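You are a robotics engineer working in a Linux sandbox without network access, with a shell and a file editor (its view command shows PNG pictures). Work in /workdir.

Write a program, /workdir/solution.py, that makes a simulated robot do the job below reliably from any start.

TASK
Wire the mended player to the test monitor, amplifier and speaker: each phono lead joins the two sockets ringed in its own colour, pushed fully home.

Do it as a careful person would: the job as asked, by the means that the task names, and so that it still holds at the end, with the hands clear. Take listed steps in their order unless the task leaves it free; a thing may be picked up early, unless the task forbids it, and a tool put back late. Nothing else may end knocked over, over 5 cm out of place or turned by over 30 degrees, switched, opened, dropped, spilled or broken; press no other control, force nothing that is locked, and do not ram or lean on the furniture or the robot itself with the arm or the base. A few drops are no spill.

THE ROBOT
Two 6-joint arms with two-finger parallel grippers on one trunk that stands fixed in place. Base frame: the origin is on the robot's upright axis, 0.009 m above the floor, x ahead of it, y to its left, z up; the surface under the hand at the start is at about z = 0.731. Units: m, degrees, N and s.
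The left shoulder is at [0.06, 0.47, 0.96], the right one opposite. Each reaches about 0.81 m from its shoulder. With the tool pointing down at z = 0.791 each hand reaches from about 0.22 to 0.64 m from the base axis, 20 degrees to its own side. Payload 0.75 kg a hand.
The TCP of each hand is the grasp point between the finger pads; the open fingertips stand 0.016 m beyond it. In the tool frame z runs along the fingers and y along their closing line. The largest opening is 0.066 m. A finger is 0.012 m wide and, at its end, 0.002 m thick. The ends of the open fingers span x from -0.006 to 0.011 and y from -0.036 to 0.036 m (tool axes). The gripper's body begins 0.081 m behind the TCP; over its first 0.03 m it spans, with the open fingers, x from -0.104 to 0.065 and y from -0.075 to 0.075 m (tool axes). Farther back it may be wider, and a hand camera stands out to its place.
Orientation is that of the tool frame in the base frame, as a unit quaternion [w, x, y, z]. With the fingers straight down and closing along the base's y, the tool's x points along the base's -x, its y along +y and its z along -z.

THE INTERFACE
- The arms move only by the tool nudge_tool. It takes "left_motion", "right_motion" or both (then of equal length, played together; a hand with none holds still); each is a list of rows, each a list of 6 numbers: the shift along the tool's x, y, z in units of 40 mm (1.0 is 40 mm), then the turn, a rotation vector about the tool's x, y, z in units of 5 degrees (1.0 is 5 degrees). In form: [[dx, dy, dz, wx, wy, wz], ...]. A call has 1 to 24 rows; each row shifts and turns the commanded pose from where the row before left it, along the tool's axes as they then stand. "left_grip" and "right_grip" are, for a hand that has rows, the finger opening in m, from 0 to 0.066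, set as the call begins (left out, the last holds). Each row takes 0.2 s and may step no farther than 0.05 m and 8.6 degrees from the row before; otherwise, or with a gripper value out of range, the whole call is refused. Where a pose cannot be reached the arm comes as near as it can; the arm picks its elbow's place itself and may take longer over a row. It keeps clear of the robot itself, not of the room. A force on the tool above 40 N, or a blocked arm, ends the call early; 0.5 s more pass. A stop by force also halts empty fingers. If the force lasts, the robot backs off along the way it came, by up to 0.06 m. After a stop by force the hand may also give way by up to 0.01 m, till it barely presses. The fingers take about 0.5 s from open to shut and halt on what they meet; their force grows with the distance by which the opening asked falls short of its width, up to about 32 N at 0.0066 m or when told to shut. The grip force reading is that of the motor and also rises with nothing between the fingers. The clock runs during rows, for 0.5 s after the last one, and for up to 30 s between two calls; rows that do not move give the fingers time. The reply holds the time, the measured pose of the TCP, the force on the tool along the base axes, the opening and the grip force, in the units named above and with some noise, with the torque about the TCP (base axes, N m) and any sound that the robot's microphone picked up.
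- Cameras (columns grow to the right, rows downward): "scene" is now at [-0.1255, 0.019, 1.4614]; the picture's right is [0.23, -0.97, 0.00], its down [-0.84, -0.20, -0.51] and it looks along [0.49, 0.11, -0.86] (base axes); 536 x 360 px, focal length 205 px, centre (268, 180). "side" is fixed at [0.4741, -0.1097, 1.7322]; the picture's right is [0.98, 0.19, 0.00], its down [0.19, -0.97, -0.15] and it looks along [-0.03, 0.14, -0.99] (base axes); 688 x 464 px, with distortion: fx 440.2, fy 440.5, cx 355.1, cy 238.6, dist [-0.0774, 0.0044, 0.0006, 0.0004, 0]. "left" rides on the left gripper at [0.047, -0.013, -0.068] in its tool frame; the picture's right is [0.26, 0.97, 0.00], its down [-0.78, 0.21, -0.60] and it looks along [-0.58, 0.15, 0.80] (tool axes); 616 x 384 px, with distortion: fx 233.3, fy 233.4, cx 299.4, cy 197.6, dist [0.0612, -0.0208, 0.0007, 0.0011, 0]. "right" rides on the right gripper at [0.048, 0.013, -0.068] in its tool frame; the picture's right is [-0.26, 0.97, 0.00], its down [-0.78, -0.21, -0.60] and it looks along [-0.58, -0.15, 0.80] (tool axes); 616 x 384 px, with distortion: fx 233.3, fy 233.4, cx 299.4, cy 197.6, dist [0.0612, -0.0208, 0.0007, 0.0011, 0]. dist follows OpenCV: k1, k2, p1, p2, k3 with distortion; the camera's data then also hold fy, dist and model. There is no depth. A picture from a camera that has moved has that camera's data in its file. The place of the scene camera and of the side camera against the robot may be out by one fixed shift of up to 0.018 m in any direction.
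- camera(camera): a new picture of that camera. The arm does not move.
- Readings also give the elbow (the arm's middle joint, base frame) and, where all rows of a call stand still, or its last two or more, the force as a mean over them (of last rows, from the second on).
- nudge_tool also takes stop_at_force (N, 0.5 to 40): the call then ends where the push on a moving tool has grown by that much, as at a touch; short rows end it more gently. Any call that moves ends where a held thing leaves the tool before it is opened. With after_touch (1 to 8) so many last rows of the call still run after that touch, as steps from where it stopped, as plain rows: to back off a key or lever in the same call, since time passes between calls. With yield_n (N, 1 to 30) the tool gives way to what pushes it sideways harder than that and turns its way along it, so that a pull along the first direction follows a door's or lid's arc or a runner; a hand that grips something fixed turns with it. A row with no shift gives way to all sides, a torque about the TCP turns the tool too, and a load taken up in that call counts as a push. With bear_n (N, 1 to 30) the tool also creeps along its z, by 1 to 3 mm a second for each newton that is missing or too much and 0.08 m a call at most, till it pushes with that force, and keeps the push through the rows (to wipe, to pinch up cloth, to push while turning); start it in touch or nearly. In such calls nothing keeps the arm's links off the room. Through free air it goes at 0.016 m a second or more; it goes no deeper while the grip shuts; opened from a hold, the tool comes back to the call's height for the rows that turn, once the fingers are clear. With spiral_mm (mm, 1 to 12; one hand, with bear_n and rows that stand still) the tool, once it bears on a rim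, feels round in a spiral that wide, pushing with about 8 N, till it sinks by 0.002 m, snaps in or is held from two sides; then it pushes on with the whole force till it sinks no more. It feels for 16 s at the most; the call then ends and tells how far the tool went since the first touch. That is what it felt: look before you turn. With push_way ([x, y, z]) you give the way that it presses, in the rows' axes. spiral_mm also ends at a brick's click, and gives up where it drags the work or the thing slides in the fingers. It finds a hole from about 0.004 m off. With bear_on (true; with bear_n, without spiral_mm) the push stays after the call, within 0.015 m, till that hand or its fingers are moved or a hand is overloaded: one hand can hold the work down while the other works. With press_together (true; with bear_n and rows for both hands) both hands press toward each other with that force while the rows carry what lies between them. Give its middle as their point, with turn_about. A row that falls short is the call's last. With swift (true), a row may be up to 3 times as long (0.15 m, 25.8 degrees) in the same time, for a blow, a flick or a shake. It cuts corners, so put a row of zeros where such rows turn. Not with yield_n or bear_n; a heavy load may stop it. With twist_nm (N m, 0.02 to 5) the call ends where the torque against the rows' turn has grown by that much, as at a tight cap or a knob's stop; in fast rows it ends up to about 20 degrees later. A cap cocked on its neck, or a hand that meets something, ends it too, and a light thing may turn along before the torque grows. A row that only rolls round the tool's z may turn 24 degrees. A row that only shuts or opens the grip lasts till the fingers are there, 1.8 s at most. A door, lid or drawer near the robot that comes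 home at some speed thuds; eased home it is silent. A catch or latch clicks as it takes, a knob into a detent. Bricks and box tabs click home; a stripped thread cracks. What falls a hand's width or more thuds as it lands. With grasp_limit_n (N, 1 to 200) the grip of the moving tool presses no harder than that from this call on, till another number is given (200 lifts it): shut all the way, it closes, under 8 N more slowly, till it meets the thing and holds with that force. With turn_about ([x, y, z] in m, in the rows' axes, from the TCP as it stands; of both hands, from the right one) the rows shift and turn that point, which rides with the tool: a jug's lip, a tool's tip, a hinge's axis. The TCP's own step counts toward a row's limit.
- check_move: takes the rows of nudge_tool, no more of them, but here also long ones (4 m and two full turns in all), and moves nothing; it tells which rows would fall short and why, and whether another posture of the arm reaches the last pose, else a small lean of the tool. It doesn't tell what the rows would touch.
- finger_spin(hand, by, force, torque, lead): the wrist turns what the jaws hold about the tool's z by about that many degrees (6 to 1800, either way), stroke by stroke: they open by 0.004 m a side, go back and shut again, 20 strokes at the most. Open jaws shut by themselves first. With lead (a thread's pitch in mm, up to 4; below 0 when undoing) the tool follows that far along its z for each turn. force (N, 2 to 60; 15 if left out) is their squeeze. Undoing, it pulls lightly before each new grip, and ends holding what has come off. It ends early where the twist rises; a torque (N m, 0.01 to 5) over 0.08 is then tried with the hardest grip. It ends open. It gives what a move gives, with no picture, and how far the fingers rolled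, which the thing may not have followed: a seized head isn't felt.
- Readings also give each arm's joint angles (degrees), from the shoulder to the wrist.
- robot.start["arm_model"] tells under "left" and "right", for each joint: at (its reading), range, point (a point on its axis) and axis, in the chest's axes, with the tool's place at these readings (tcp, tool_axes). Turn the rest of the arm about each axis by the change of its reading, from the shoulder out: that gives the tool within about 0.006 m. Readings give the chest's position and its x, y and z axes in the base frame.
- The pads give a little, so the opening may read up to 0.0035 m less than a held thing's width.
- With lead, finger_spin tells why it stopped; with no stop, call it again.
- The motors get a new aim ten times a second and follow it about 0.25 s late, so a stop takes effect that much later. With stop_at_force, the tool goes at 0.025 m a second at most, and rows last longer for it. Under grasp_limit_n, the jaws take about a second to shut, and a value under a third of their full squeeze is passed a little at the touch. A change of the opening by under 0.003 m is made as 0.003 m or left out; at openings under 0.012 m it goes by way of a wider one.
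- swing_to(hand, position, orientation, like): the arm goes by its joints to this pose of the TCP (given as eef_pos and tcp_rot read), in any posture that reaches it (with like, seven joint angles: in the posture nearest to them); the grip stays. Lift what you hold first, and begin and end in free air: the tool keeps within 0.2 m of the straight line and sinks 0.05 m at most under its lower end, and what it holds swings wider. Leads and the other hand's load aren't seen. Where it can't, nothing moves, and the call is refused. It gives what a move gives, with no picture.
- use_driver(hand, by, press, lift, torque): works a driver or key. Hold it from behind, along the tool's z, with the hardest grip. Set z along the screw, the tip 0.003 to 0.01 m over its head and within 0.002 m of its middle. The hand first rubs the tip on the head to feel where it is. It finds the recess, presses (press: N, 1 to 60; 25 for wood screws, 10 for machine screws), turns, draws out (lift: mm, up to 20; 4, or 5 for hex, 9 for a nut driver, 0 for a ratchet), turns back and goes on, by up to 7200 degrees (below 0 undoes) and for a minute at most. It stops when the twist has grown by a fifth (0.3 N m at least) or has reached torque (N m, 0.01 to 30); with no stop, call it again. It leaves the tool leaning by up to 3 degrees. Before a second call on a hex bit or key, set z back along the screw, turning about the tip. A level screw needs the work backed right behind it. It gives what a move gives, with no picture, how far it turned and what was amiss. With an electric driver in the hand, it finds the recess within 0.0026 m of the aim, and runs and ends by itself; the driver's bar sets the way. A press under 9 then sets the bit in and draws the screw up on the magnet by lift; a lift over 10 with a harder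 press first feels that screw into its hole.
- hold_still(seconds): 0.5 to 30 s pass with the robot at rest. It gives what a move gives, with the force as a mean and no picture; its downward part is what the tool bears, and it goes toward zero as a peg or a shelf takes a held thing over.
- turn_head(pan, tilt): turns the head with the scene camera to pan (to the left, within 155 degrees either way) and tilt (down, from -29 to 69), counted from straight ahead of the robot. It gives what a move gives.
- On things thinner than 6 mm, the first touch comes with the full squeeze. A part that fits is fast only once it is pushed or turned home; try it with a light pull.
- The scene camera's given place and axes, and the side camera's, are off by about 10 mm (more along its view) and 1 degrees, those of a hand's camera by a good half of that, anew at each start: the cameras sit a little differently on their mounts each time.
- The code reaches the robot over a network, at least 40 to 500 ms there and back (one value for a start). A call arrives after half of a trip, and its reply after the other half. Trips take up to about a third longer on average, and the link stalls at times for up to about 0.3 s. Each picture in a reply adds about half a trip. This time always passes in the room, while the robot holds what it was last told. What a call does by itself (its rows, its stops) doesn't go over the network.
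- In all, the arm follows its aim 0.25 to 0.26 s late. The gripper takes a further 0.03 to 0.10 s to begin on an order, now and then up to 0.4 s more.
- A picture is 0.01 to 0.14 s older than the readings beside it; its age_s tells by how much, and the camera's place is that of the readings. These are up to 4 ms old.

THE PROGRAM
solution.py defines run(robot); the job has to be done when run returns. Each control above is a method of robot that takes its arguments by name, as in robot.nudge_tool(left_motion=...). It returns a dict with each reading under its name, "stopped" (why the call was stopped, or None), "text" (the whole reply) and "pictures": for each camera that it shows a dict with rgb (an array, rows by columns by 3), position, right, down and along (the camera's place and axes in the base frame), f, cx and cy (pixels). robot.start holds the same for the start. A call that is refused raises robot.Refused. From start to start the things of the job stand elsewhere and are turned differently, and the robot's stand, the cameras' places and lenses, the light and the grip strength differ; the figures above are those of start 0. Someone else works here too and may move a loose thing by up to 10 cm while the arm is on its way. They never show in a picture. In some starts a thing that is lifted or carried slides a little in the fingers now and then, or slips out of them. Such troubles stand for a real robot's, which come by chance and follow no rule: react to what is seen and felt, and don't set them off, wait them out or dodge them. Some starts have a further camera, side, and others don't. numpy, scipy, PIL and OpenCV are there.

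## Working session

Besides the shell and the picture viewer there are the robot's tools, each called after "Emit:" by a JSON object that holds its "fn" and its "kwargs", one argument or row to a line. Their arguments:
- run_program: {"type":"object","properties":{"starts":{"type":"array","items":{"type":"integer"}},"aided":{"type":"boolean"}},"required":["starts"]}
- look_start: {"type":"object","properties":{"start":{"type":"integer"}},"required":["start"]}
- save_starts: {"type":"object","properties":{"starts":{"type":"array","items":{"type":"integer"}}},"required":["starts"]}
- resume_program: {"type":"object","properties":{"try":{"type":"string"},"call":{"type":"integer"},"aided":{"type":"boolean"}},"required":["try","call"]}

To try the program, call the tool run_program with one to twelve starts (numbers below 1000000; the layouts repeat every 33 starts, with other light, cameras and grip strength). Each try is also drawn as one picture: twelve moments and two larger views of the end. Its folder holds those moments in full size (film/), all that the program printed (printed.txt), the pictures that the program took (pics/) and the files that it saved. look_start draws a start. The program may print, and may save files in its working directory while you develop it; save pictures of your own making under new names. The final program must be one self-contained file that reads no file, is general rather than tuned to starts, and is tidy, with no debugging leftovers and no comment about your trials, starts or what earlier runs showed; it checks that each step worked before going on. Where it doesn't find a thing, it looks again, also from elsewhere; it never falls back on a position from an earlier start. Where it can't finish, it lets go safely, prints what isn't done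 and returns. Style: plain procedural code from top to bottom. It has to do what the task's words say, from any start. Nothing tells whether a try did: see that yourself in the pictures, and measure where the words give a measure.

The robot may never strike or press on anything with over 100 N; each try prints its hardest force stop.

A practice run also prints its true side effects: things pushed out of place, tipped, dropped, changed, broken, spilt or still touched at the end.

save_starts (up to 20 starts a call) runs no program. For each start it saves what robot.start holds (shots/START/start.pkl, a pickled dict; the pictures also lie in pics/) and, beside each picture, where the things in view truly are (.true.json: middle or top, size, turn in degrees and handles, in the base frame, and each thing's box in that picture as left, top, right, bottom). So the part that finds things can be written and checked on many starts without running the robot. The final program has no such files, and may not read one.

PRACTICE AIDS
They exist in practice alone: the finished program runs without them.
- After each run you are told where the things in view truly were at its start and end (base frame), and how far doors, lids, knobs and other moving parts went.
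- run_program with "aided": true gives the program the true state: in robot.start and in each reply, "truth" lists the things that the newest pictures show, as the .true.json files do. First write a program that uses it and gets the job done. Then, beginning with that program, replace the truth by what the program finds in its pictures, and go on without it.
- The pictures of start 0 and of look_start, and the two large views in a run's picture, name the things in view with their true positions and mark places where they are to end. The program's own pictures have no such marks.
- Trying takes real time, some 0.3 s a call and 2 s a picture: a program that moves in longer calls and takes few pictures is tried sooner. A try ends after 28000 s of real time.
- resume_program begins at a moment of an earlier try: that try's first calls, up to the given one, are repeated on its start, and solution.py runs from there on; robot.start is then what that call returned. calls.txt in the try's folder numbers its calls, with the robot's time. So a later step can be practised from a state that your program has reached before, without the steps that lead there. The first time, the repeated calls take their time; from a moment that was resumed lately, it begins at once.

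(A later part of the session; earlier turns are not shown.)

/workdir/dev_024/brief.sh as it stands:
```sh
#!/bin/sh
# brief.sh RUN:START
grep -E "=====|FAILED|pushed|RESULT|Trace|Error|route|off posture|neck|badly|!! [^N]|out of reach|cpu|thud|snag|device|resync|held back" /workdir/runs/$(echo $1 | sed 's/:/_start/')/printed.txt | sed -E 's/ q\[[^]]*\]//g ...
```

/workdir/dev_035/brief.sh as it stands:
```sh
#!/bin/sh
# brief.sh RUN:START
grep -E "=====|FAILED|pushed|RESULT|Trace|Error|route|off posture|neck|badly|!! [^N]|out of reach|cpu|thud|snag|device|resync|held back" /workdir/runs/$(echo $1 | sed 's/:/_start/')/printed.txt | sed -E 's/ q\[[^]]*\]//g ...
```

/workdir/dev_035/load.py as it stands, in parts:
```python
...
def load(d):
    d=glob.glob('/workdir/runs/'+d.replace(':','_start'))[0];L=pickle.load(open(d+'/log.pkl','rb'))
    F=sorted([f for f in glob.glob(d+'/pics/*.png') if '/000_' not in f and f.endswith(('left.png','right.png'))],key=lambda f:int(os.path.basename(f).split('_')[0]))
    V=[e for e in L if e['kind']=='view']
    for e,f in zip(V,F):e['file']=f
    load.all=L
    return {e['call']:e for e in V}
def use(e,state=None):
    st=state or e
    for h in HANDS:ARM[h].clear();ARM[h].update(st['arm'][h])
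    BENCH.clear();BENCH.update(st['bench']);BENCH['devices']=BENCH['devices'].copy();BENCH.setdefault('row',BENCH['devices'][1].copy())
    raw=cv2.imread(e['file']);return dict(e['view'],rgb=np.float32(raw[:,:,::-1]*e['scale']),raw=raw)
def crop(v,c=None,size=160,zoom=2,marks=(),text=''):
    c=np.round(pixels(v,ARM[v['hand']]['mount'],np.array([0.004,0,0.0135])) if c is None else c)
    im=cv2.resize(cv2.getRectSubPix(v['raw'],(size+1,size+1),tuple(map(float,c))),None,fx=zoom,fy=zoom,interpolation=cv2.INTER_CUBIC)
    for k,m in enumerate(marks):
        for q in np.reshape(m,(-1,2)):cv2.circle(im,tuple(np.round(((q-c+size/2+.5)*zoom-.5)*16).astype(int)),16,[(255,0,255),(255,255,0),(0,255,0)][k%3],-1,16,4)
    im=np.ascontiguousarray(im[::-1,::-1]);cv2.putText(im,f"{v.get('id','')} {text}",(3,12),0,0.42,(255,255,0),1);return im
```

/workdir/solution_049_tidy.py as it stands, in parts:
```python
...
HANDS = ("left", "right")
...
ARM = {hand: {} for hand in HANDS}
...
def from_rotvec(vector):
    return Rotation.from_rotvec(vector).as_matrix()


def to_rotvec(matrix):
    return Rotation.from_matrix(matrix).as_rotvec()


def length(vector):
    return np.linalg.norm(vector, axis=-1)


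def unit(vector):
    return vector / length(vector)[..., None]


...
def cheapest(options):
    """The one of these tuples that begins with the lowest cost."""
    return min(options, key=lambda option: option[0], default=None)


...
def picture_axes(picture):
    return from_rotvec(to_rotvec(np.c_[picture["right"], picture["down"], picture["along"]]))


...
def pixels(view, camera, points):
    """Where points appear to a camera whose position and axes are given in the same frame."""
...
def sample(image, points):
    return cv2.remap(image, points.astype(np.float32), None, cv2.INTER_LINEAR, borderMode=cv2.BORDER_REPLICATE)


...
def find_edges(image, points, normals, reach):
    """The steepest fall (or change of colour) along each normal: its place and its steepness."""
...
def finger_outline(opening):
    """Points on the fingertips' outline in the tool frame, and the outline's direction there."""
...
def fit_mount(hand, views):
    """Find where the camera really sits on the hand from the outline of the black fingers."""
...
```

```bash
cd /workdir && cp solution_050.py solution.py; sed -E 's/ +/ /g' runs/054_start9946/printed.txt | cut -c1-190 | sed -n 1,62p
```

```text
[12] calibrate 31 31 0.235
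[12] calibrate 31 31 0.235
[53] calibrate 100 94 1.108
[53] left 11 [-2.7 0.1 0.2 4. 0.9 -0.7 4.1 0.3 -8.2 0.3 -0.2 -0. ] [ 3.1 -3.6 3.1]
[53] right 12 [ -1. 1.2 -0.2 -3.4 -5.7 -2.3 -48.5 0.6 9.3 -0.8 1.4 -0. ] [13. 12.3 -1.2]
[62] scan 8 of 8 r(454,-157,112 u0.17) w(430,96,-81) b(343,-184,126) r(411,-177,115) w(473,103,-82) b(306,-207,129) y(354,17,-86) y(310,14,-85)
[62] ===== right 15/0/0 c0.0 q[ 33 38 96 21 45 -96] ('red', [411.0, -177.0], 115) -> DRAW
[67] look 1 [-5.5 3.3 -0.4] 5.748 [-0.3 -0.2 -1.6] 1.0 1.0 -0.092 0.028
[70] settle held back [-14.1 -1.1 -16.7] 11.886
[72] look 1 [-3.6 -4.2 4.1] 9.856 [-0.2 -0.2 -1.3] 1.0 0.421 -0.388 0.017
[75] at 0.013 [9.1 0.3 0.5] [ 4.5 2.8 -1.2]
[76] settle held back [ 3.8 -7.5 -12.3] 16.006
[77] shut 11.0 [-12.1 -5.2 26.3]
[79] held [-0.7 1. 0.1] [-0.3 3.5 -1.6] 1.0 0.312 1
[81] draw 0.18 [ 2.1 -1.4 2.1] [ 7.5 1.9 -1.4]
[82] ring moved -1 [np.float64(105.0), np.float64(3.0)]
[83] draw 0.2 [ 1.8 -0.8 2.2] [ 6.7 0.9 -3.4]
[84] ring moved -1 [np.float64(107.0), np.float64(4.0)]
[85] draw 0.22 [ 1.1 -0.2 2.9] [ 8.1 2. -2.5]
[86] ring moved -1 [np.float64(105.0), np.float64(4.0)]
[87] draw 0.24 [-1.2 0.4 2. ] [ 6.1 1.5 -4.7]
[88] ring moved -1 [np.float64(104.0), np.float64(5.0)]
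[89] draw 0.26 [-0.9 1. 3.1] [ 5.2 0.1 -6.4]
[90] ring moved -1 [np.float64(103.0), np.float64(5.0)]
[91] draw 0.28 [0. 3.6 9.3] [ 5.5 -0.5 -10.5]
[92] ring moved -1 [np.float64(103.0), np.float64(5.0)]
[93] !! stopped in row 6 (right hand): the held thing left the tool; the commanded pose is now the measured one ['heard: thud', 'stopped in row 6 (right hand): the held thing left the tool; 
[135] scan 8 of 8 b(312,-239,146) b(336,-223,122) r(450,-160,111) w(430,96,-81) r(323,-397,-165) w(473,103,-82) y(354,17,-86) y(310,14,-86)
[135] ===== right 43/0/0 c0.0 q[ 19 37 114 -127 -56 35] ('blue', [336.0, -223.0], 122) -> right 43/None/0 c0.9 q[ 14 26 128 28 -18 -18] 7
[139] look 0 [ 2.1 -5.9 -0. ] 6.194 [-2.7 -1.8 -0.6] 0.312 0.0 1.419 0.028
[139] FAILED pick
[168] search blue [ 336.8 -222.2 746. ] [-0.5 0.8 -0. ] 5.008 0.938 [0.43, 0.51, 0.41]
[168] scan 8 of 8 b(312,-239,147) r(454,-156,112) w(430,96,-81) y(350,14,-86) w(474,103,-82) y(310,14,-86) r(323,-396,-166) b(337,-222,122 A)
[168] ===== right 43/0/0 c0.0 q[ 22 40 107 -142 -67 30] ('blue', [312.0, -239.0], 147) -> right 43/None/0 c0.8 q[ 31 29 120 66 -21 -44] 6
[172] look 0 [ 3.3 -4.7 -0.1] 6.112 [-0.1 -0.2 -0.5] 0.344 0.375 0.645 0.028
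[172] FAILED pick
[201] search blue [ 313.6 -240.1 743.5] [-0.8 0.4 -0.4] 6.75 0.375 [0.49, 0.53, 0.01]
[201] search blue [ 336.8 -222.2 746.1] [-0.5 0.8 -0. ] 5.07 0.802 [0.44, 0.5, 0.44]
[201] search blue [ 313.6 -240.1 743.5] [-0.8 0.4 -0.4] 6.75 0.375 [0.49, 0.53, 0.01]
[201] search blue [ 387.4 -288.9 745.1] [0.1 0.5 0.8] 2.209 0.354 [0.0, 0.01, 0.01]
[201] search blue [ 338.8 -208.5 753.6] [-0.6 0.8 -0.1] 2.203 0.802 [0.32, 0.01, 0.1]
[201] scan 8 of 8 r(455,-157,112) w(430,96,-81) r(323,-396,-165) w(474,103,-82) y(354,17,-86) y(306,12,-86) b(337,-222,122 A) b(339,-209,127 A)
[201] ===== right 30/200/0 c0.5 q[ 50 49 77 -34 63 117] ('red', [455.0, -157.0], 112) -> right 30/180/0 c0.0 q[ 44 49 78 -23 75 142] ('red', [426.0, -218.0], 93)
[205] look 1 [ 4.9 -12.5 -0.2] 6.095 [-0. -0. 0.7] 0.875 0.875 0.545 0.028
[211] look 0 [ 2.6 -21.1 -5. ] 1.14 [43.1 -0.3 3.6] 0.4 0.222 0.375 0.026
[214] settle held back [ -8.3 0.9 -13.7] 6.755
[215] shut 0.0 [ 4.5 1.1 12.9]
[217] FAILED pick
[246] search blue [ 308.7 -239.5 742.2] [-0.9 0.4 0.3] 6.105 0.583 [0.12, 0.42, 0.47]
[246] search blue [ 336.8 -222.2 746.6] [-0.5 0.8 -0. ] 5.316 0.948 [0.44, 0.52, 0.47]
[246] scan 8 of 8 r(431,-169,120) w(430,96,-81) r(323,-396,-165) y(306,12,-86) y(350,14,-86) w(474,102,-81) b(309,-240,155 A) b(337,-222,122 A)
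[246] ===== right -20/0/0 c0.0 q[ 48 46 82 -22 61 -60] ('red', [431.0, -169.0], 120) -> right -20/0/0 c0.0 q[ 47 47 80 -15 68 -38] ('red', [404.0, -179.0], 93)
[249] look 1 [-0.8 -1.5 -0.1] 6.094 [-1.1 -0.7 -0.2] 1.0 1.0 -0.051 0.028
[252] settle held back [-12.7 -3.5 -15.5] 11.922
[254] look 0 [-4.7 -2.5 0.3] 6.433 [-0. -0.1 -2.3] 1.0 0.521 -0.112 0.017
[257] at 0.013 [-0.9 -0.3 0.4] [0.5 0.1 6.7]
[259] settle held back [ -2.1 -0.4 -24.2] 13.266
[260] !! stopped in row 1 (right hand): the force on the tool passed its limit at 60 N (the readings are from after the stop); the commanded pose is now the measured one ['stopped in row 1 (
[261] shut 16.5 [-5.7 -5.1 1.6]
[263] FAILED pick
[291] search red [ 326.7 -392. 746.8] [-1. -0.1 0.1] 2.191 0.976 [0.51, 0.1, 0.08]
[291] search red [ 428.4 -170. 744.7] [-0.5 0.9 -0.1] 1.758 0.708 [0.63, 0.01, 0.0]
```

```bash
cd /workdir && sh dev/brief.sh 054:9940 170; cat dev/p4_moves.py | sed -n '/^def travel/,$p'
```

```text
[63] ===== left 0/0/0 c0.0 (white, [394, 120], -130) -> DRAW
[78] settle held back [ -2. 1.9 -13.1] 5.385
[135] settle held back [-9.7 4.7 -8.8] 25.873
[144] device 0 [-10.6 -15.7 5.5] 2
[153] ===== left 35/-15/0 c0.2 (white, [360, 14], 17) -> left 35/None/0 c0.6 2
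[171] settle held back [ -0.5 5.7 -13. ] 4.468
[232] pushed 46 12.278 21.292 [-18.4 -4.1 -7.2] home
[247] ===== left -20/0/0 c0.0 (white, [398, 220], -158) -> left -20/0/0 c0.0 (white, [322, 51], 26)
[263] !! stopped in row 3 (left hand): the force on the tool passed its limit at 44 N (the readings are from after the stop); the commanded pose is now the measured one [
[264] settle held back [ 5. -3.7 9.6] 8.012
[286] settle held back [ -6.3 4.5 -11.4] 3.74
[287] !! None ["left hand out of reach, approached as far as the arm can: row 1 (row 1: the arm cant take that pose from this posture; short by 0.0 m and 3.0 degrees)"]
[291] off posture [-53.7 24.9 92.3 -0.1 62.9 35.9] [-53.1 26. 86.2 0. 67.7 36.9]
[292] resync
[301] ===== left 35/0/0 c0.0 (yellow, [316, 195], -134) -> left 35/None/0 c0.7 1
[318] settle held back [ -3.4 1.7 -12.9] 5.487
[345] badly held False
[345] FAILED push
[364] ===== left 43/0/0 c0.0 (yellow, [331, 105], -47) -> left 43/None/0 c0.7 1
[378] settle held back [ -5.3 5.6 -11.3] 4.254
[391] device 0 [ 3.6 5.6 -2.1] 1
[394] badly held False
[394] FAILED push
[412] ===== left 27/15/0 c0.2 (yellow, [272, 229], -175) -> left 27/None/0 c0.9 1
[428] settle held back [ -4. 2.3 -12.7] 5.49
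[429] !! stopped in row 1 (left hand): the force on the tool passed its limit at 52 N (the readings are from after the stop); the commanded pose is now the measured one [
[432] FAILED pick
[486] ===== left 43/0/0 c0.0 (yellow, [351, -12], -33) -> left 43/None/0 c0.7 0
[502] settle held back [ -2.1 4.6 -14.7] 4.913
[516] badly held False
[516] FAILED push
Traceback (most recent call last):
RuntimeError: too long
[561] cpu 97.142
def travel(robot, hand, goal, grip=None, wary=True):
    """Go to this posture and come to rest there, starting afresh if a move is cut short."""
    arm = ARM[hand]
    holding, arm["snagged"] = wary and grip is None and SHUT < arm["opening"] < OVERFULL, False
    for _ in range(3):
        aims = route(hand, goal, max(arm["opening"], grip or 0))
        if carry(robot, hand, aims) if holding else drive(robot, hand, aims, grip, pause=7):
            if abs(true_joints(hand) - goal).max() > 0.1: DEBUG("off posture", np.degrees(true_joints(hand)), np.degrees(goal))
            return True
        if arm["snagged"] or holding and arm["opening"] < SHUT:
            break
    return False


def reaches(hand, tcp, axes, opening, stretch=0.0):
    """The free postures for this pose, each with a cost for being cramped, near a limit or straight-wristed."""
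    found = []
    for joints in postures(hand, tcp, axes, stretch):
        room = clearances(hand, joints, opening).min()
        margin = np.minimum(joints - JOINT_MIN, JOINT_MAX - joints).min()
        if room > 0.004:
            shortfalls = np.maximum(1 - np.array([room / 0.015, margin / 0.3, abs(joints[4]) / 0.35]), 0)
            found.append((shortfalls @ [3, 1.5, 2], joints))
    return found


def swing(start, goal):
    """A cost for the way between two postures, higher if it passes through a straight wrist."""
    change = goal - start
    return 0.1 * (length(change) + abs(change[3] + change[5])) + 0.5 * (start[4] * goal[4] < 0)


def go_to(robot, hand, poses):
    """Travel to the easiest of these poses, favouring the first, and open wide there. False if none can be reached."""
    options = [(cost + swing(true_joints(hand), joints) + 0.2 * rank, joints)
               for rank, (tcp, axes) in enumerate(poses) for cost, joints in reaches(hand, np.array(tcp), axes, WIDE)]
    if not options or not travel(robot, hand, cheapest(options)[1]):
        return False
    # In free air a large lag can only mean that the command has been lost track of.
    if length(lag(hand)) > 0.013 and clearances(hand, true_joints(hand), WIDE).min() > 0.03:
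        restart_command(hand, robot.hold_still(seconds=1))
        DEBUG(" resync")
    return ARM[hand]["opening"] > WIDE - 0.003 or drive(robot, hand, [], WIDE, pause=2)


def park(robot, hand):
    """Lift a hand clear of the work, on its own side."""
    places = ((0.3, 1.0), (0.3, 1.03), (0.33, 1.07))
    go_to(robot, hand, [([x, 0.4 * SIDE[hand], z], tool_axes(0, 15)) for x, z in places])


def take_turn(robot, hand):
    """Only one arm works over the bench at a time."""
    if BENCH["at work"] != hand:
        park(robot, BENCH["at work"])
    BENCH["at work"] = hand


def hands_in_turn():
    """The hand at work, and then the other."""
    return sorted(HANDS, key=lambda hand: hand != BENCH["at work"])


def step_to(robot, hand, tcp, axes, gain=1.0, stride=0.006):
    """A short straight move by what the tool is still off this pose."""
    joints = true_joints(hand)
    (now_tcp, now_axes), (model_tcp, model_axes) = tool_pose(hand), forward(hand, joints)
    change = moved(hand, joints, model_tcp + tcp - now_tcp, axes @ now_axes.T @ model_axes) - joints
    count = 1 + int(length(tcp - now_tcp) / stride)
    return drive(robot, hand, ARM[hand]["aim"] + gain * np.outer(np.arange(1, count + 1) / count, change), pause=2)


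def settle(robot, hand, tcp, axes, tolerance, rounds=6):
    """Creep up to a pose till the TCP is within the tolerance. False if something is in the way."""
    first_lag = lag(hand)
    for _ in range(rounds):
        off = length(tcp - tool_pose(hand)[0])
        if off < tolerance:
            break
        step_to(robot, hand, tcp, axes, max(0.5, 1 - 0.001 / off))
        if ARM[hand]["blocked"] or length(lag(hand) - first_lag) > 0.013:
            DEBUG(" settle held back", (lag(hand) - first_lag) * 1000, off * 1000)
            return False
    return True
```

```bash
cd /workdir && sed -E 's/ +/ /g' runs/054_start9940/printed.txt | cut -c1-190 | sed -n 1,6p; sed -n '1,/^def fit_mount/p' dev/p2_vision.py; python3 - <<'E'
import glob,re,numpy as np
M={};R={}
for f in sorted(glob.glob('/workdir/runs/0[2-5]*/printed.txt')):
    s=int(f.split('start')[1].split('/')[0]); t=open(f).read()
    for h,a,b in re.findall(r'\] (left|right) \d+ \[([^\]]*)\] \[([^\]]*)\]',t):
        a=np.array(a.split(),float)
        if len(a)==12: M[s,h]=np.r_[a,np.array(b.split(),float)]
    c=re.findall(r'calibrate \d+ \d+ ([\d.]+)',t)
    if c: R[s]=float(c[-1])
A=np.array(list(M.values()));np.set_printoptions(precision=1,suppress=True,linewidth=200)
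print(len(A));print(A.std(0));print(A.min(0));print(A.max(0))
print(sorted([(v,k) for k,v in R.items()])[::-1][:10],np.median(list(R.values())))
for k in sorted(M,key=lambda k:-np.linalg.norm(M[k][12:]))[:8]: print(k,M[k])
E
```

```text
[12] calibrate 26 26 0.214
[12] calibrate 26 26 0.214
[54] calibrate 92 86 0.476
[54] left 11 [-0.6 0. -0.1 0.2 1.6 1.1 6.4 -0. 4.5 0.9 0.3 0. ] [-4.8 -0. -2. ]
[54] right 12 [-1.2 -0.1 -0.1 3.4 1.2 1. 1.9 -2.1 -0.2 0. -0.4 0. ] [ 2.5 10.2 4.6]
[63] scan 8 of 8 r(358,-85,80) r(314,-78,80) b(324,-195,84 c1.0) b(279,-188,85 c1.0) y(320,195,-132) w(428,92,-130 u0.08) w(394,120,-130 u0.14) y(288,224,-132)


# ---------------------------------------------------------------- pictures

# The bench from left to right: each device's place along the row, its width and its height.
DEVICE_NAMES = ("monitor", "player", "amplifier", "speaker")
DEVICE_PLACE = np.array([0.235, 0.0, -0.255, -0.450])
DEVICE_WIDTH = np.array([0.170, 0.260, 0.220, 0.130])
DEVICE_HEIGHT = np.array([0.193, 0.069, 0.087, 0.203])
# The monitor and the speaker are tall enough to topple; they and their sockets come first and last.
TALL = (0, -1)
COLOURS = ("yellow", "white", "red", "blue")
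# The sockets: colour, device and distance to the left of the middle of its front.
SOCKETS = range(8)
SOCKET_COLOUR = ("yellow", "yellow", "white", "red", "white", "red", "blue", "blue")
SOCKET_DEVICE = np.array([0, 1, 1, 1, 2, 2, 2, 3])
SOCKET_OFFSET = np.array([-0.035, 0.075, -0.015, -0.075, 0.070, 0.010, -0.070, 0.010])
SOCKET_HEIGHT, RING_RADIUS = 0.037, 0.0115
BENCH = {}


def take_picture(robot, hand):
    """A hand camera's picture, scaled to the brightness of the mat, with the arm's readings."""
    arm = ARM[hand]
    picture = robot.camera(camera=hand)["pictures"][hand]
    rgb = picture["rgb"].astype(np.float32)
    red, green, blue = cv2.split(rgb)
    mat = (green > 1.15 * red) & (green > 0.95 * blue) & (green > 45)
    axes = picture_axes(picture) @ arm["given_mount"][1].T
    return dict(hand=hand, joints=arm["joints"], opening=arm["opening"], axes=axes,
                tcp=picture["position"] - axes @ arm["given_mount"][0],
                rgb=rgb / np.median(green[mat] if mat.mean() > 0.02 else green),
                lens=np.array([[picture["f"], 0, picture["cx"]],
                               [0, picture.get("fy", picture["f"]), picture["cy"]], [0, 0, 1.0]]),
                distortion=np.array(picture.get("dist", np.zeros(5)), float))


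def picture_axes(picture):
    return from_rotvec(to_rotvec(np.c_[picture["right"], picture["down"], picture["along"]]))


def camera_pose(view):
    """The true position and axes of the camera that took this picture."""
    arm = ARM[view["hand"]]
    tcp, axes = corrected(view["hand"], arm["errors"], view["joints"], view["tcp"], view["axes"])
    return tcp + axes @ arm["mount"][0], axes @ arm["mount"][1]


def pixels(view, camera, points):
    """Where points appear to a camera whose position and axes are given in the same frame."""
    x, y, z = np.moveaxis((points - camera[0]) @ camera[1], -1, 0)
    x, y = x / np.maximum(z, 1e-3), y / np.maximum(z, 1e-3)
    k1, k2, p1, p2, k3 = view["distortion"]
    r2 = np.minimum(x * x + y * y, 3)
    gain = 1 + r2 * (k1 + r2 * (k2 + r2 * k3)) + np.clip(2 * p1 * y + 2 * p2 * x, -0.1, 0.1)
    return np.stack([x * gain + p2 * r2, y * gain + p1 * r2], -1) @ view["lens"][:2, :2] + view["lens"][:2, 2]


def rays(view, points):
    """Lines of sight through these pixels, in the camera's axes."""
    flat = cv2.undistortPointsIter(points[:, None], view["lens"], view["distortion"], None, None, (3, 20, 1e-6))
    return np.c_[flat[:, 0], np.ones(len(points))]


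def sample(image, points):
    return cv2.remap(image, points.astype(np.float32), None, cv2.INTER_LINEAR, borderMode=cv2.BORDER_REPLICATE)


def strength(rgb, colour):
    """How strongly each pixel shows this colour: about 1 on a well-lit plug or ring, 0 on the mat."""
    red, green, blue = cv2.split(cv2.GaussianBlur(rgb, (0, 0), 0.7))
    if colour == "yellow":
        return np.minimum(red, 1.15 * green) - 1.5 * blue
    if colour == "red":
        return red - 1.6 * np.maximum(green, blue)
    if colour == "blue":
        return 1.5 * (blue - 0.5 * red - 0.7 * green)
    grey = np.minimum(np.minimum(red, green), 1.25 * blue)
    return 0.6 * (grey - 2 * np.maximum(green - red, 0) - 0.7 * np.maximum(red - 1.35 * blue, 0)) - 0.15


def find_edges(image, points, normals, reach):
    """The steepest fall (or change of colour) along each normal: its place and its steepness."""
    steps = np.arange(-reach, reach + 0.01, 0.25)
    fall = -np.diff(sample(image, points[:, None] + normals[:, None] * steps[:, None]), axis=1)
    if fall.ndim == 3:
        fall = length(fall)
    near_peak = abs(np.arange(fall.shape[1]) - fall.argmax(1)[:, None]) < 10
    weights = np.maximum(fall - 0.4 * fall.max(1)[:, None], 1e-9) * near_peak
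    return points + normals * (weights @ (steps[1:] - 0.125) / weights.sum(1))[:, None], 4 * fall.max(1)


# ------------------------------------------- the cameras against the fingers

def finger_outline(opening):
    """Points on the fingertips' outline in the tool frame, and the outline's direction there."""
    edges = (([-0.001, 0, 0.016], [0.369, -0.103, 1], np.linspace(-0.035, -0.002, 14)),
             ([-0.001, 0, 0.016], [1, 0, 0], np.linspace(0.0015, 0.008, 8)),
             ([0.0086, 0.0018, 0.016], [0.21, 0.427, -1], np.linspace(0.002, 0.022, 12)))
    points = np.vstack([corner + np.outer(run, way) for corner, way, run in edges]) + [0, opening / 2, 0]
    ways = np.vstack([np.tile(way, (len(run), 1)) for _, way, run in edges])
    return np.vstack([points, points * [1, -1, 1]]), np.vstack([ways, ways * [-1, 1, -1]])


def fit_mount(hand, views):
94
[ 1.   0.5  0.2  2.5  2.   1.8 11.4  2.2  3.2  0.3  0.2  0.   5.2  3.7  5.5]
[ -3.1  -0.8  -0.7  -3.4  -5.7  -5.1 -48.5  -9.6  -8.2  -0.8  -0.6  -0.  -10.9  -7.1 -10.4]
[ 1.3  1.4  0.8  6.2  3.4  3.5 15.3  3.8 10.3  0.9  1.4  0.1 13.  12.3 13.4]
[(1.108, 9946), (0.476, 9940), (0.461, 105), (0.42, 3042), (0.41, 322), (0.399, 3108), (0.388, 112), (0.374, 6625), (0.369, 178), (0.368, 97)] 0.306
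(9946, 'right') [ -1.    1.2  -0.2  -3.4  -5.7  -2.3 -48.5   0.6   9.3  -0.8   1.4  -0.   13.   12.3  -1.2]
(18, 'left') [ 1.  -0.1  0.3 -2.4  1.1  0.9  4.1  1.3  2.3  0.3  0.   0.  -5.   5.8 13. ]
(308, 'right') [  0.3   0.   -0.1  -2.2  -1.9   1.  -13.   -0.7  -0.4  -0.2  -0.    0.   -8.6  -2.9  10.7]
(344, 'right') [  0.2  -0.3  -0.3   0.3   0.8   2.2   3.3  -0.1  -0.4  -0.4  -0.2   0.  -10.3  -3.5   8.6]
(87, 'left') [ 0.6  0.2 -0.  -2.2  0.1  2.8  0.2 -0.4  2.1  0.4 -0.2  0.  -0.1 -0.2 13.4]
(77, 'right') [  0.6  -0.    0.   -2.2  -1.9   1.1 -10.3   3.8  -0.6  -0.2  -0.2   0.  -10.9   4.9   4.1]
(125, 'left') [-0.3  0.1 -0.2  3.5  0.  -0.4 -0.3  0.2  0.6  0.3 -0.  -0.  11.5  0.3 -4.5]
(97, 'right') [-1.  -0.3  0.3  1.9  1.4 -1.5  4.4 -5.1  2.3 -0.3 -0.2 -0.  -8.4 -0.8  9. ]
```

```bash
cd /workdir && cat dev/load.py; ls runs/054_start9946 runs/054_start9946/pics | head -16 | tr '\n' ' '
```

```text
# exec(open('dev/load.py').read()); E=load('007_start0') -> {call id: entry}; v=use(E[id]) restores ARM/BENCH and gives the view
import pickle,glob,os,sys,time
for _f in sorted(glob.glob('/workdir/dev/p[0-9]*.py')):exec(open(_f).read())
exec(open('/workdir/tmp/plot.py').read())
np.set_printoptions(precision=2,suppress=True,linewidth=200)
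DEBUG=KEEP=lambda *a,**k:0
def load(d):
    d=glob.glob('/workdir/runs/'+d.replace(':','_start'))[0];L=pickle.load(open(d+'/log.pkl','rb'))
    F=sorted([f for f in glob.glob(d+'/pics/*.png') if '/000_' not in f and f.endswith(('left.png','right.png'))],key=lambda f:int(os.path.basename(f).split('_')[0]))
    V=[e for e in L if e['kind']=='view']
    for e,f in zip(V,F):e['file']=f
    load.all=L
    return {e['call']:e for e in V}
def use(e,state=None):
    st=state or e
    for h in HANDS:ARM[h].clear();ARM[h].update(st['arm'][h])
    BENCH.clear();BENCH.update(st['bench']);BENCH['devices']=BENCH['devices'].copy();BENCH.setdefault('row',BENCH['devices'][1].copy())
    raw=cv2.imread(e['file']);return dict(e['view'],rgb=np.float32(raw[:,:,::-1]*e['scale']),raw=raw)
def crop(v,c=None,size=160,zoom=2,marks=(),text=''):
    c=np.round(pixels(v,ARM[v['hand']]['mount'],np.array([0.004,0,0.0135])) if c is None else c)
    im=cv2.resize(cv2.getRectSubPix(v['raw'],(size+1,size+1),tuple(map(float,c))),None,fx=zoom,fy=zoom,interpolation=cv2.INTER_CUBIC)
    for k,m in enumerate(marks):
        for q in np.reshape(m,(-1,2)):cv2.circle(im,tuple(np.round(((q-c+size/2+.5)*zoom-.5)*16).astype(int)),16,[(255,0,255),(255,255,0),(0,255,0)][k%3],-1,16,4)
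    im=np.ascontiguousarray(im[::-1,::-1]);cv2.putText(im,f"{v.get('id','')} {text}",(3,12),0,0.42,(255,255,0),1);return im
runs/054_start9946: calls.txt film film.png log.pkl pics printed.txt solution.py  runs/054_start9946/pics: 000_left.json 000_left.png 000_right.json 000_right.png 000_scene.json 000_scene.png 
```

```bash
cd /workdir && cat > tmp/m1.py <<'E'
exec(open('dev/load.py').read())
T=[]
for r,n in (('054:9946',53),('054:9940',54)):
    E=load(r);st=E[min(k for k in E if k>n)];row=[]
    for h in HANDS:
        V=[use(e,st) for k,e in E.items() if k<=n and e['view']['hand']==h]
        print(r,h,[round(v['opening']*1000,1) for v in V],(ARM[h]['mount'][0]-ARM[h]['given_mount'][0])*1000,np.degrees(to_rotvec(ARM[h]['mount'][1]@ARM[h]['given_mount'][1].T)),ARM[h]['given_mount'][0]*1000)
        v=dict(V[0],raw=np.uint8(np.clip(np.mean([v['raw'] for v in V],0)*1.5,0,255)))
        P=finger_outline(v['opening'])[0]
        row.append(crop(v,size=300,zoom=2,marks=[pixels(v,ARM[h]['mount'],P)],text=r+h)[100:480])
    T.append(np.hstack(row))
cv2.imwrite('tmp/a.png',np.vstack(T))
E
python3 tmp/m1.py
```

```text
054:9946 left [66.0, 66.0, 66.0, 66.0, 66.0, 66.0, 66.0, 66.0, 66.0, 66.0, 66.0] [ 3.14 -3.57  3.1 ] [-1.12 -0.31 -0.03] [ 46.65 -13.44 -67.33]
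054:9946 right [66.0, 66.0, 66.0, 66.0, 66.0, 66.0, 66.0, 66.0, 66.0, 66.0, 66.0, 66.0] [13.04 12.28 -1.2 ] [ 1.6  -0.03  4.12] [ 41.4   10.93 -59.  ]
054:9940 left [66.1, 66.1, 66.1, 66.1, 66.1, 66.1, 66.1, 66.1, 66.1, 66.1, 66.1] [-4.8  -0.03 -1.95] [-1.36  0.51 -0.  ] [ 46.85 -13.34 -66.8 ]
054:9940 right [66.1, 66.1, 66.1, 66.1, 66.1, 66.1, 66.1, 66.1, 66.1, 66.1, 66.1, 66.1] [ 2.5  10.22  4.62] [ 0.36 -0.06  0.12] [ 47.08  12.15 -66.42]
```

View /workdir/tmp/a.png

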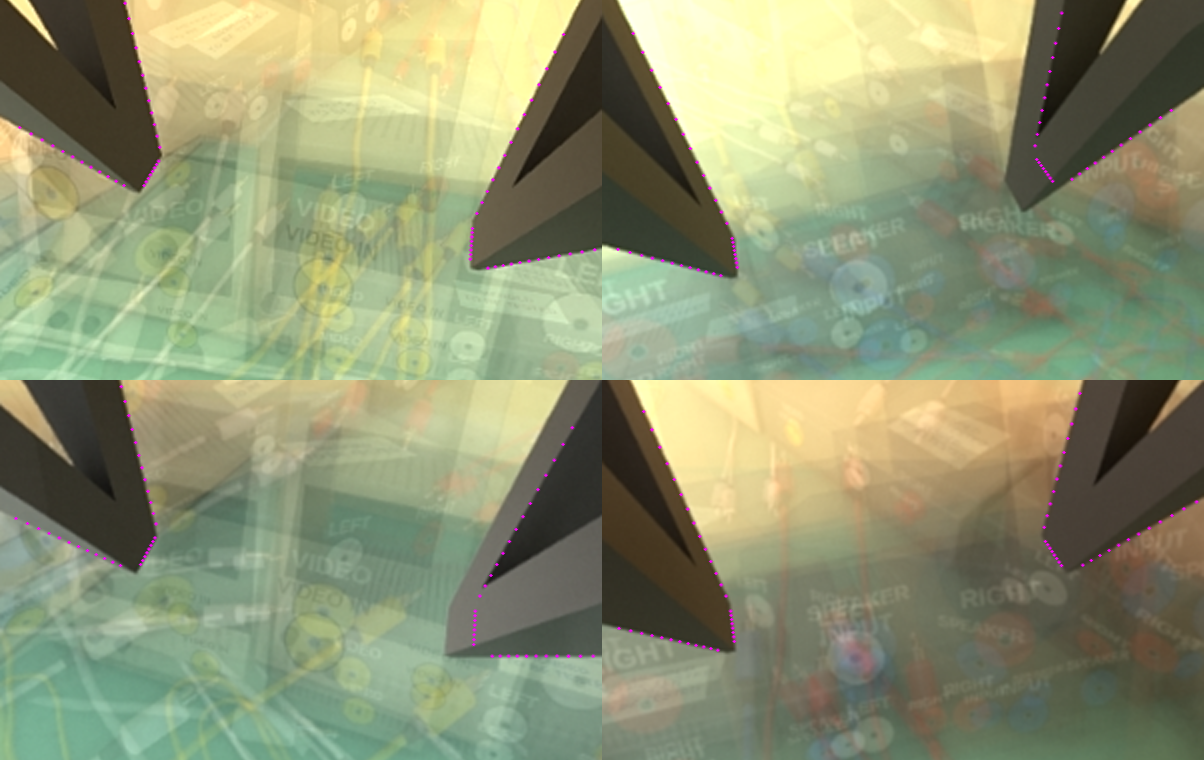

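```bash
cd /workdir
cat runs/053_start9946/pics/000_left.json | head -c 500; echo; cat > tmp/m2.py <<'E'
exec(open('dev/load.py').read())
import json
G={h:[] for h in HANDS};GS={}
for f in sorted(glob.glob('shots/*/start.pkl')):
    s=pickle.load(open(f,'rb'))
    for h in HANDS:
        ax=Rotation.from_quat(np.roll(s[h+'_tcp_rot'],-1)).as_matrix();p=s['pictures'][h]
        m=(np.array(p['position'])-s[h+'_eef_pos'])@ax,ax.T@picture_axes(p);G[h].append(m);GS[int(f.split('/')[1]),h]=m
NOM={}
for h in HANDS:
    P=np.array([m[0] for m in G[h]]);R=Rotation.from_matrix([m[1] for m in G[h]]);Rm=R.mean();NOM[h]=(np.median(P,0),Rm.as_matrix())
    print(h,len(P),np.median(P,0)*1000,P.std(0)*1000,P.min(0)*1000,P.max(0)*1000,np.degrees((R*Rm.inv()).as_rotvec()).std(0),np.degrees(abs((R*Rm.inv()).as_rotvec())).max(0))
S={}
for d in sorted(glob.glob('runs/0[2-5]*_start*')):
    s=int(d.split('start')[1].split('_')[0])
    if not os.path.exists(d+'/pics/000_left.json'):continue
    L=pickle.load(open(d+'/log.pkl','rb')) if os.path.exists(d+'/log.pkl') else None
    for h in HANDS:
        F=sorted(glob.glob(d+'/pics/*_%s.png'%h),key=lambda f:int(os.path.basename(f).split('_')[0]))[1:10]
        if len(F)<9 or int(os.path.basename(F[6]).split('_')[0])>70:continue
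        F=[f for f in F if int(os.path.basename(f).split('_')[0])<=(54 if d[5:8]>'036' else 42)]
        j=json.load(open(F[0][:-3]+'json'))
        g=L[0]['arm'][h]['given_mount'] if L else GS.get((s,h))
        if g is None and (s,h) in S: continue
        S[s,h]=dict(files=F,j=j,given=g or NOM[h],known=g is not None)
pickle.dump((S,NOM),open('tmp/mset.pkl','wb'));print(len(S),sum(v['known'] for v in S.values()),np.bincount([len(v['files']) for v in S.values()]))
E
python3 tmp/m2.py; nproc
```

```text
{"position": [0.2296, 0.0753, 1.1272], "right": [-0.2519, 0.9675, 0.0226], "down": [0.7838, 0.1902, 0.5911], "along": [0.5676, 0.1666, -0.8063], "f": 233.3, "cx": 299.4, "cy": 197.6, "fy": 233.4, "dist": [0.0612, -0.0208, 0.0007, 0.0011, 0], "model": "radial", "age_s": 0.038}
left 253 [ 46.45 -13.44 -67.27] [0.36 0.18 0.49] [ 43.   -13.97 -67.74] [ 47.15 -12.56 -62.37] [0.07 0.06 0.06] [0.21 0.16 0.16]
right 253 [ 47.14  12.17 -66.4 ] [0.4  0.19 0.52] [ 42.68  10.87 -66.82] [ 48.33  12.58 -60.01] [0.07 0.06 0.06] [0.2  0.18 0.18]
240 92 [ 0  0  0  0  0 35 30 24 91 60]
2
```

```bash
cd /workdir && cat > tmp/m3.py <<'E'
exec(open('dev/load.py').read())
S,NOM=pickle.load(open('tmp/mset.pkl','rb'))
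def mkview(f,j,h):
    raw=cv2.imread(f);rgb=raw[:,:,::-1].astype(np.float32);r,g,b=cv2.split(rgb);mat=(g>1.15*r)&(g>.95*b)&(g>45)
    return dict(hand=h,opening=0.066,raw=raw,rgb=rgb/np.median(g[mat] if mat.mean()>.02 else g),lens=np.array([[j['f'],0,j['cx']],[0,j.get('fy',j['f']),j['cy']],[0,0,1.]]),distortion=np.array(j.get('dist',np.zeros(5)),float))
def views_of(k):
    e=S[k];ARM[k[1]].update(given_mount=e['given'],mount=e['given']);return [mkview(f,e['j'],k[1]) for f in e['files']]
def chg(h): return np.r_[(ARM[h]['mount'][0]-ARM[h]['given_mount'][0])*1000,np.degrees(to_rotvec(ARM[h]['mount'][1]@ARM[h]['given_mount'][1].T))]
def quality(h,V):
    image=cv2.GaussianBlur(np.mean([np.minimum(v["rgb"][...,1],1) for v in V],0),(0,0),0.8);P,W=finger_outline(.066);m=ARM[h]['mount']
    p=pixels(V[0],m,P);n=unit(pixels(V[0],m,P+1e-4*W)-p)[:,::-1]*[1,-1];f,st=find_edges(-image,p,n,3)
    return np.mean((abs(((f-p)*n).sum(1))<0.7)&(st>0.01))
E
cat > tmp/m4.py <<'E'
exec(open('tmp/m3.py').read())
out={}
for k in S:
    V=views_of(k);h=k[1];r=[]
    for n in (99,3):
        fit_mount(h,V[:n]);r.append((chg(h),quality(h,V)))
    out[k]=r
pickle.dump(out,open('tmp/m_old.pkl','wb'))
for i in (0,1):
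    q=np.array([r[i][1] for r in out.values()]);print(np.sort(q)[:22],np.median(q))
for k,r in out.items():
    if min(r[0][1],r[1][1])<0.8: print(k,*r[0],*r[1])
A=np.array([r[0][0] for r in out.values() if r[0][1]>.85]);print(A.mean(0),A.std(0),abs(A).max(0))
E
time python3 tmp/m4.py | cut -c1-200
```

```text
[0.54 0.68 0.74 0.74 0.81 0.82 0.85 0.88 0.9  0.91 0.91 0.93 0.93 0.94 0.94 0.94 0.94 0.94 0.96 0.96 0.96 0.96] 1.0
[0.43 0.54 0.57 0.65 0.69 0.69 0.72 0.72 0.78 0.79 0.79 0.81 0.82 0.82 0.82 0.84 0.85 0.85 0.85 0.87 0.87 0.88] 1.0
(1003, 'left') [ 4.4  -1.95 -2.11 -0.36  0.08 -0.75] 0.8529411764705882 [ 2.94  2.63  5.4  -0.19 -0.28  0.58] 0.5735294117647058
(13, 'left') [ 0.99 -5.58 -8.84 -0.08  0.53 -0.14] 0.9558823529411765 [-1.04 -1.76 -2.84  0.11  0.96  0.7 ] 0.6470588235294118
(112, 'left') [-8.64 -1.11  3.87  0.08 -0.37 -0.58] 1.0 [-10.79   2.81  10.85  -0.33  -0.01   0.31] 0.7205882352941176
(120, 'left') [ 1.4  -1.25  1.59 -0.48  0.5  -0.33] 1.0 [-0.73  4.33  7.52 -0.01  0.91  1.49] 0.7941176470588235
(2015, 'right') [-0. -0. -0.  0. -0.  0.] 0.5441176470588235 [-0. -0. -0.  0. -0.  0.] 0.5441176470588235
(2026, 'left') [  6.04  -5.54 -13.29  -0.27  -0.05  -0.75] 1.0 [ 4.18 -2.32 -7.33 -0.62  0.19  0.15] 0.7205882352941176
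(21, 'left') [ 3.21 -1.88  2.09  0.01 -0.03  1.67] 0.8235294117647058 [ 3.19 -1.99  2.45 -0.24 -0.11  1.74] 0.7794117647058824
(308, 'left') [ 2.56  5.21 -3.41 -0.21  0.02  0.93] 0.7352941176470589 [ 2.41  4.27 -3.25 -0.88  0.06  0.79] 0.7941176470588235
(9905, 'left') [-0.62 -3.7   3.98  0.16  0.02  0.5 ] 0.6764705882352942 [-0.7  -3.9   4.16  0.11  0.04  0.36] 0.6911764705882353
(9937, 'right') [-0.9   0.23  1.21 -0.58  0.18  0.21] 1.0 [-0.  0. -0. -0. -0. -0.] 0.4264705882352941
(9940, 'left') [-4.88  0.05 -1.89 -1.3   0.54 -0.  ] 0.7352941176470589 [-4.55  2.83 -3.15  0.    0.42  1.14] 0.6911764705882353
[ 0.9   0.5  -1.19 -0.13  0.08 -0.1 ] [4.67 3.31 5.84 0.39 0.28 0.39] [14.05 10.12 15.73  1.58  1.44  1.09]
real	0m56.677s
user	0m47.598s
sys	0m4.164s
```

```bash
cd /workdir && grep -n "least_squares" dev/p[0-9]*.py | cut -c1-200; cat > tmp/m_new.py <<'E'
def fit_mount(hand, views):
    """Find where the camera really sits on the hand from the outline of the black fingers.

    The fingers have inner edges too, so several guesses are refined, and the one that fits all round is kept."""
    view, (position, axes) = views[0], ARM[hand]["given_mount"]
    image = cv2.GaussianBlur(np.mean([np.minimum(v["rgb"][..., 1], 1) for v in views], 0), (0, 0), 0.8)
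    points, ways = finger_outline(view["opening"])

    def mount(change):
        return position + change[:3], from_rotvec(change[3:]) @ axes

    def misfit(change, found):
        return np.r_[((pixels(view, mount(change), points) - found) * normals).sum(1), change[3:] / 0.01]

    normals = unit(pixels(view, (position, axes), points + 1e-4 * ways) - pixels(view, (position, axes), points))
    normals = normals[:, ::-1] * [1, -1]
    shifts = 0.0015 * np.array(list(itertools.product(range(-15, 16), repeat=3)))
    outlines = pixels(view, (position, axes), points - shifts[:, None])
    contrast = sample(image, outlines + 4 * normals) - sample(image, outlines - 4 * normals)
    promise, fits = np.tanh(contrast / 0.05).mean(1) - 200 * length(shifts) ** 2, []
    for _ in range(8):
        change = np.r_[shifts[promise.argmax()], 0, 0, 0]
        promise[length(shifts - change[:3]) < 0.004] = -np.inf
        for reach in (6, 4, 3, 3):
            found, steepness = find_edges(-image, pixels(view, mount(change), points), normals, reach)
            change = least_squares(misfit, change, args=(found,), loss="cauchy", f_scale=reach / 6, x_scale="jac").x
        off, turned = np.split(misfit(change, found), [-3])
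        fits.append((0.3 * turned @ turned - np.exp(-2 * off ** 2) @ np.tanh(steepness / 0.01), change))
    ARM[hand]["mount"] = mount(cheapest(fits)[1])
E
sed "s#^out={}#exec(open('tmp/m_new.py').read());out={}#; s#m_old#m_new#; s#<0.8:#<0.86:#" tmp/m4.py > tmp/m5.py; cat >> tmp/m5.py <<'E'
O=pickle.load(open('tmp/m_old.pkl','rb'))
print('changed')
for k in out:
    if length(out[k][0][0][:3]-O[k][0][0][:3])>0.7: print(k,O[k][0][0],round(O[k][0][1],2),out[k][0][0],round(out[k][0][1],2))
print(out[9946,'right'],S[9946,'right']['known'])
E
time python3 tmp/m5.py | cut -c1-200
```

```text
dev/p1_base.py:11:from scipy.optimize import least_squares
dev/p2_vision.py:122:        change = least_squares(
dev/p2_vision.py:195:    x = least_squares(lambda x: ring_misfit(eye, axes, ring["rays"], x[:3], x[3]),
dev/p2_vision.py:272:        x = least_squares(misfit, x, args=(exact,), loss=loss, f_scale=scale, x_scale="jac", max_nfev=30).x
dev/p3_plugs.py:100:        x = least_squares(lambda x: np.r_[misfit(x), 0.5 * x / spread], x,
dev/p3_plugs.py:300:        x = least_squares(lambda x: np.concatenate(misfits(x) + [x / [0.004, 0.004, 0.002, 0.0003, swivel]]),
[0.82 0.85 0.87 0.9  0.9  0.91 0.91 0.93 0.94 0.94 0.94 0.94 0.94 0.94 0.94 0.96 0.96 0.96 0.96 0.96 0.96 0.96] 1.0
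[0.68 0.69 0.72 0.78 0.78 0.82 0.82 0.84 0.85 0.85 0.87 0.88 0.88 0.9  0.9  0.9  0.91 0.93 0.93 0.93 0.94 0.94] 1.0
(77, 'left') [ 8.25 -3.98 -8.08  0.03 -0.1  -0.33] 1.0 [ 6.76  0.52 -1.95  0.03 -0.21  1.24] 0.8235294117647058
(1003, 'left') [ 4.41 -1.94 -2.12 -0.37  0.08 -0.74] 0.8529411764705882 [ 4.67 -0.93 -2.33 -0.3  -0.07 -0.09] 0.6764705882352942
(1015, 'left') [ 3.04  1.25 -4.2  -0.63 -0.05  0.02] 0.9852941176470589 [ 2.77  0.01 -3.8  -1.09  0.06 -0.52] 0.8529411764705882
(1021, 'right') [ 4.49  2.86 -3.47 -0.09 -0.33  0.29] 0.8235294117647058 [ 4.11  3.63 -3.48  0.13 -0.26  0.72] 1.0
(21, 'left') [ 4.19 -6.8  -2.53 -0.45 -0.04  0.02] 0.9852941176470589 [ 4.91 -8.5  -6.07 -0.02 -0.   -0.59] 0.7205882352941176
(308, 'left') [  4.39   0.17 -10.46  -0.67   0.13  -0.55] 0.9852941176470589 [ 4.25 -1.21 -9.34 -1.5  -0.02 -0.88] 0.7794117647058824
(344, 'right') [-10.42  -3.57   8.49   0.67   0.11  -0.23] 0.9117647058823529 [-10.39  -3.71   8.5    0.6    0.1   -0.29] 0.8529411764705882
(9923, 'left') [-2.69  4.51  2.17 -0.83  0.78 -0.62] 0.9558823529411765 [-2.42  5.23  2.03 -0.64  0.53 -0.18] 0.8235294117647058
(9919, 'right') [-1.82  0.91 -4.35  0.01 -0.12  0.37] 0.9411764705882353 [-1.62  0.44 -4.22 -0.09 -0.11  0.09] 0.7794117647058824
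(9940, 'left') [-2.64 -3.81 -7.96 -1.2   0.01 -0.96] 0.8676470588235294 [-4.55  2.83 -3.15  0.    0.42  1.14] 0.6911764705882353
(9949, 'left') [ 3.41 -1.   -4.66 -0.19  0.2  -0.64] 0.9411764705882353 [ 3.58 -0.41 -4.93 -0.02  0.12 -0.31] 0.8382352941176471
[ 0.98  0.41 -1.31 -0.14  0.08 -0.11] [4.81 3.38 5.89 0.4  0.28 0.39] [20.83 10.11 15.72  1.59  1.46  1.09]
changed
(1021, 'right') [ 4.11  3.7  -3.49  0.15 -0.26  0.75] 1.0 [ 4.49  2.86 -3.47 -0.09 -0.33  0.29] 0.82
(21, 'left') [ 3.21 -1.88  2.09  0.01 -0.03  1.67] 0.82 [ 4.19 -6.8  -2.53 -0.45 -0.04  0.02] 0.99
(308, 'left') [ 2.56  5.21 -3.41 -0.21  0.02  0.93] 0.74 [  4.39   0.17 -10.46  -0.67   0.13  -0.55] 0.99
(9905, 'left') [-0.62 -3.7   3.98  0.16  0.02  0.5 ] 0.68 [ 0.4  -8.2  -0.71 -0.31 -0.05 -0.82] 0.94
(9940, 'left') [-4.88  0.05 -1.89 -1.3   0.54 -0.  ] 0.74 [-2.64 -3.81 -7.96 -1.2   0.01 -0.96] 0.87
(9946, 'right') [13.04 12.41 -1.02  1.63 -0.09  4.19] 0.81 [ 20.83   3.78 -15.01   0.    -0.26   0.04] 1.0
[(array([ 20.83,   3.78, -15.01,   0.  ,  -0.26,   0.04]), np.float64(1.0)), (array([ 20.92,   3.73, -14.91,  -0.  ,  -0.34,   0.01]), np.float64(1.0))] True
real	3m38.095s
user	3m10.262s
sys	0m15.080s
```

```bash
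cd /workdir && cat > tmp/m6.py <<'E'
exec(open('tmp/m3.py').read())
T=[]
for k in [(1021,'right'),(9940,'left'),(1003,'left'),(308,'left'),(344,'right')]:
    V=views_of(k);h=k[1];A=np.array([v['rgb'] for v in V]);r,g,b=np.moveaxis(A,-1,0)
    ims=[np.minimum(g,1).mean(0),(np.clip(g-r,0,1)*4).mean(0),np.clip(g+3*np.maximum(g-r,0),0,2).mean(0)/2,np.clip(g+3*np.maximum(g-r,0),0,2)[:3].mean(0)/2]
    T.append(np.hstack([crop(dict(V[0],raw=cv2.cvtColor(np.uint8(np.clip(i*255,0,255)),8)),size=300,zoom=1)[50:230] for i in ims]))
cv2.imwrite('tmp/a.png',np.vstack(T))
E
python3 tmp/m6.py
```

```text
(no output)
```

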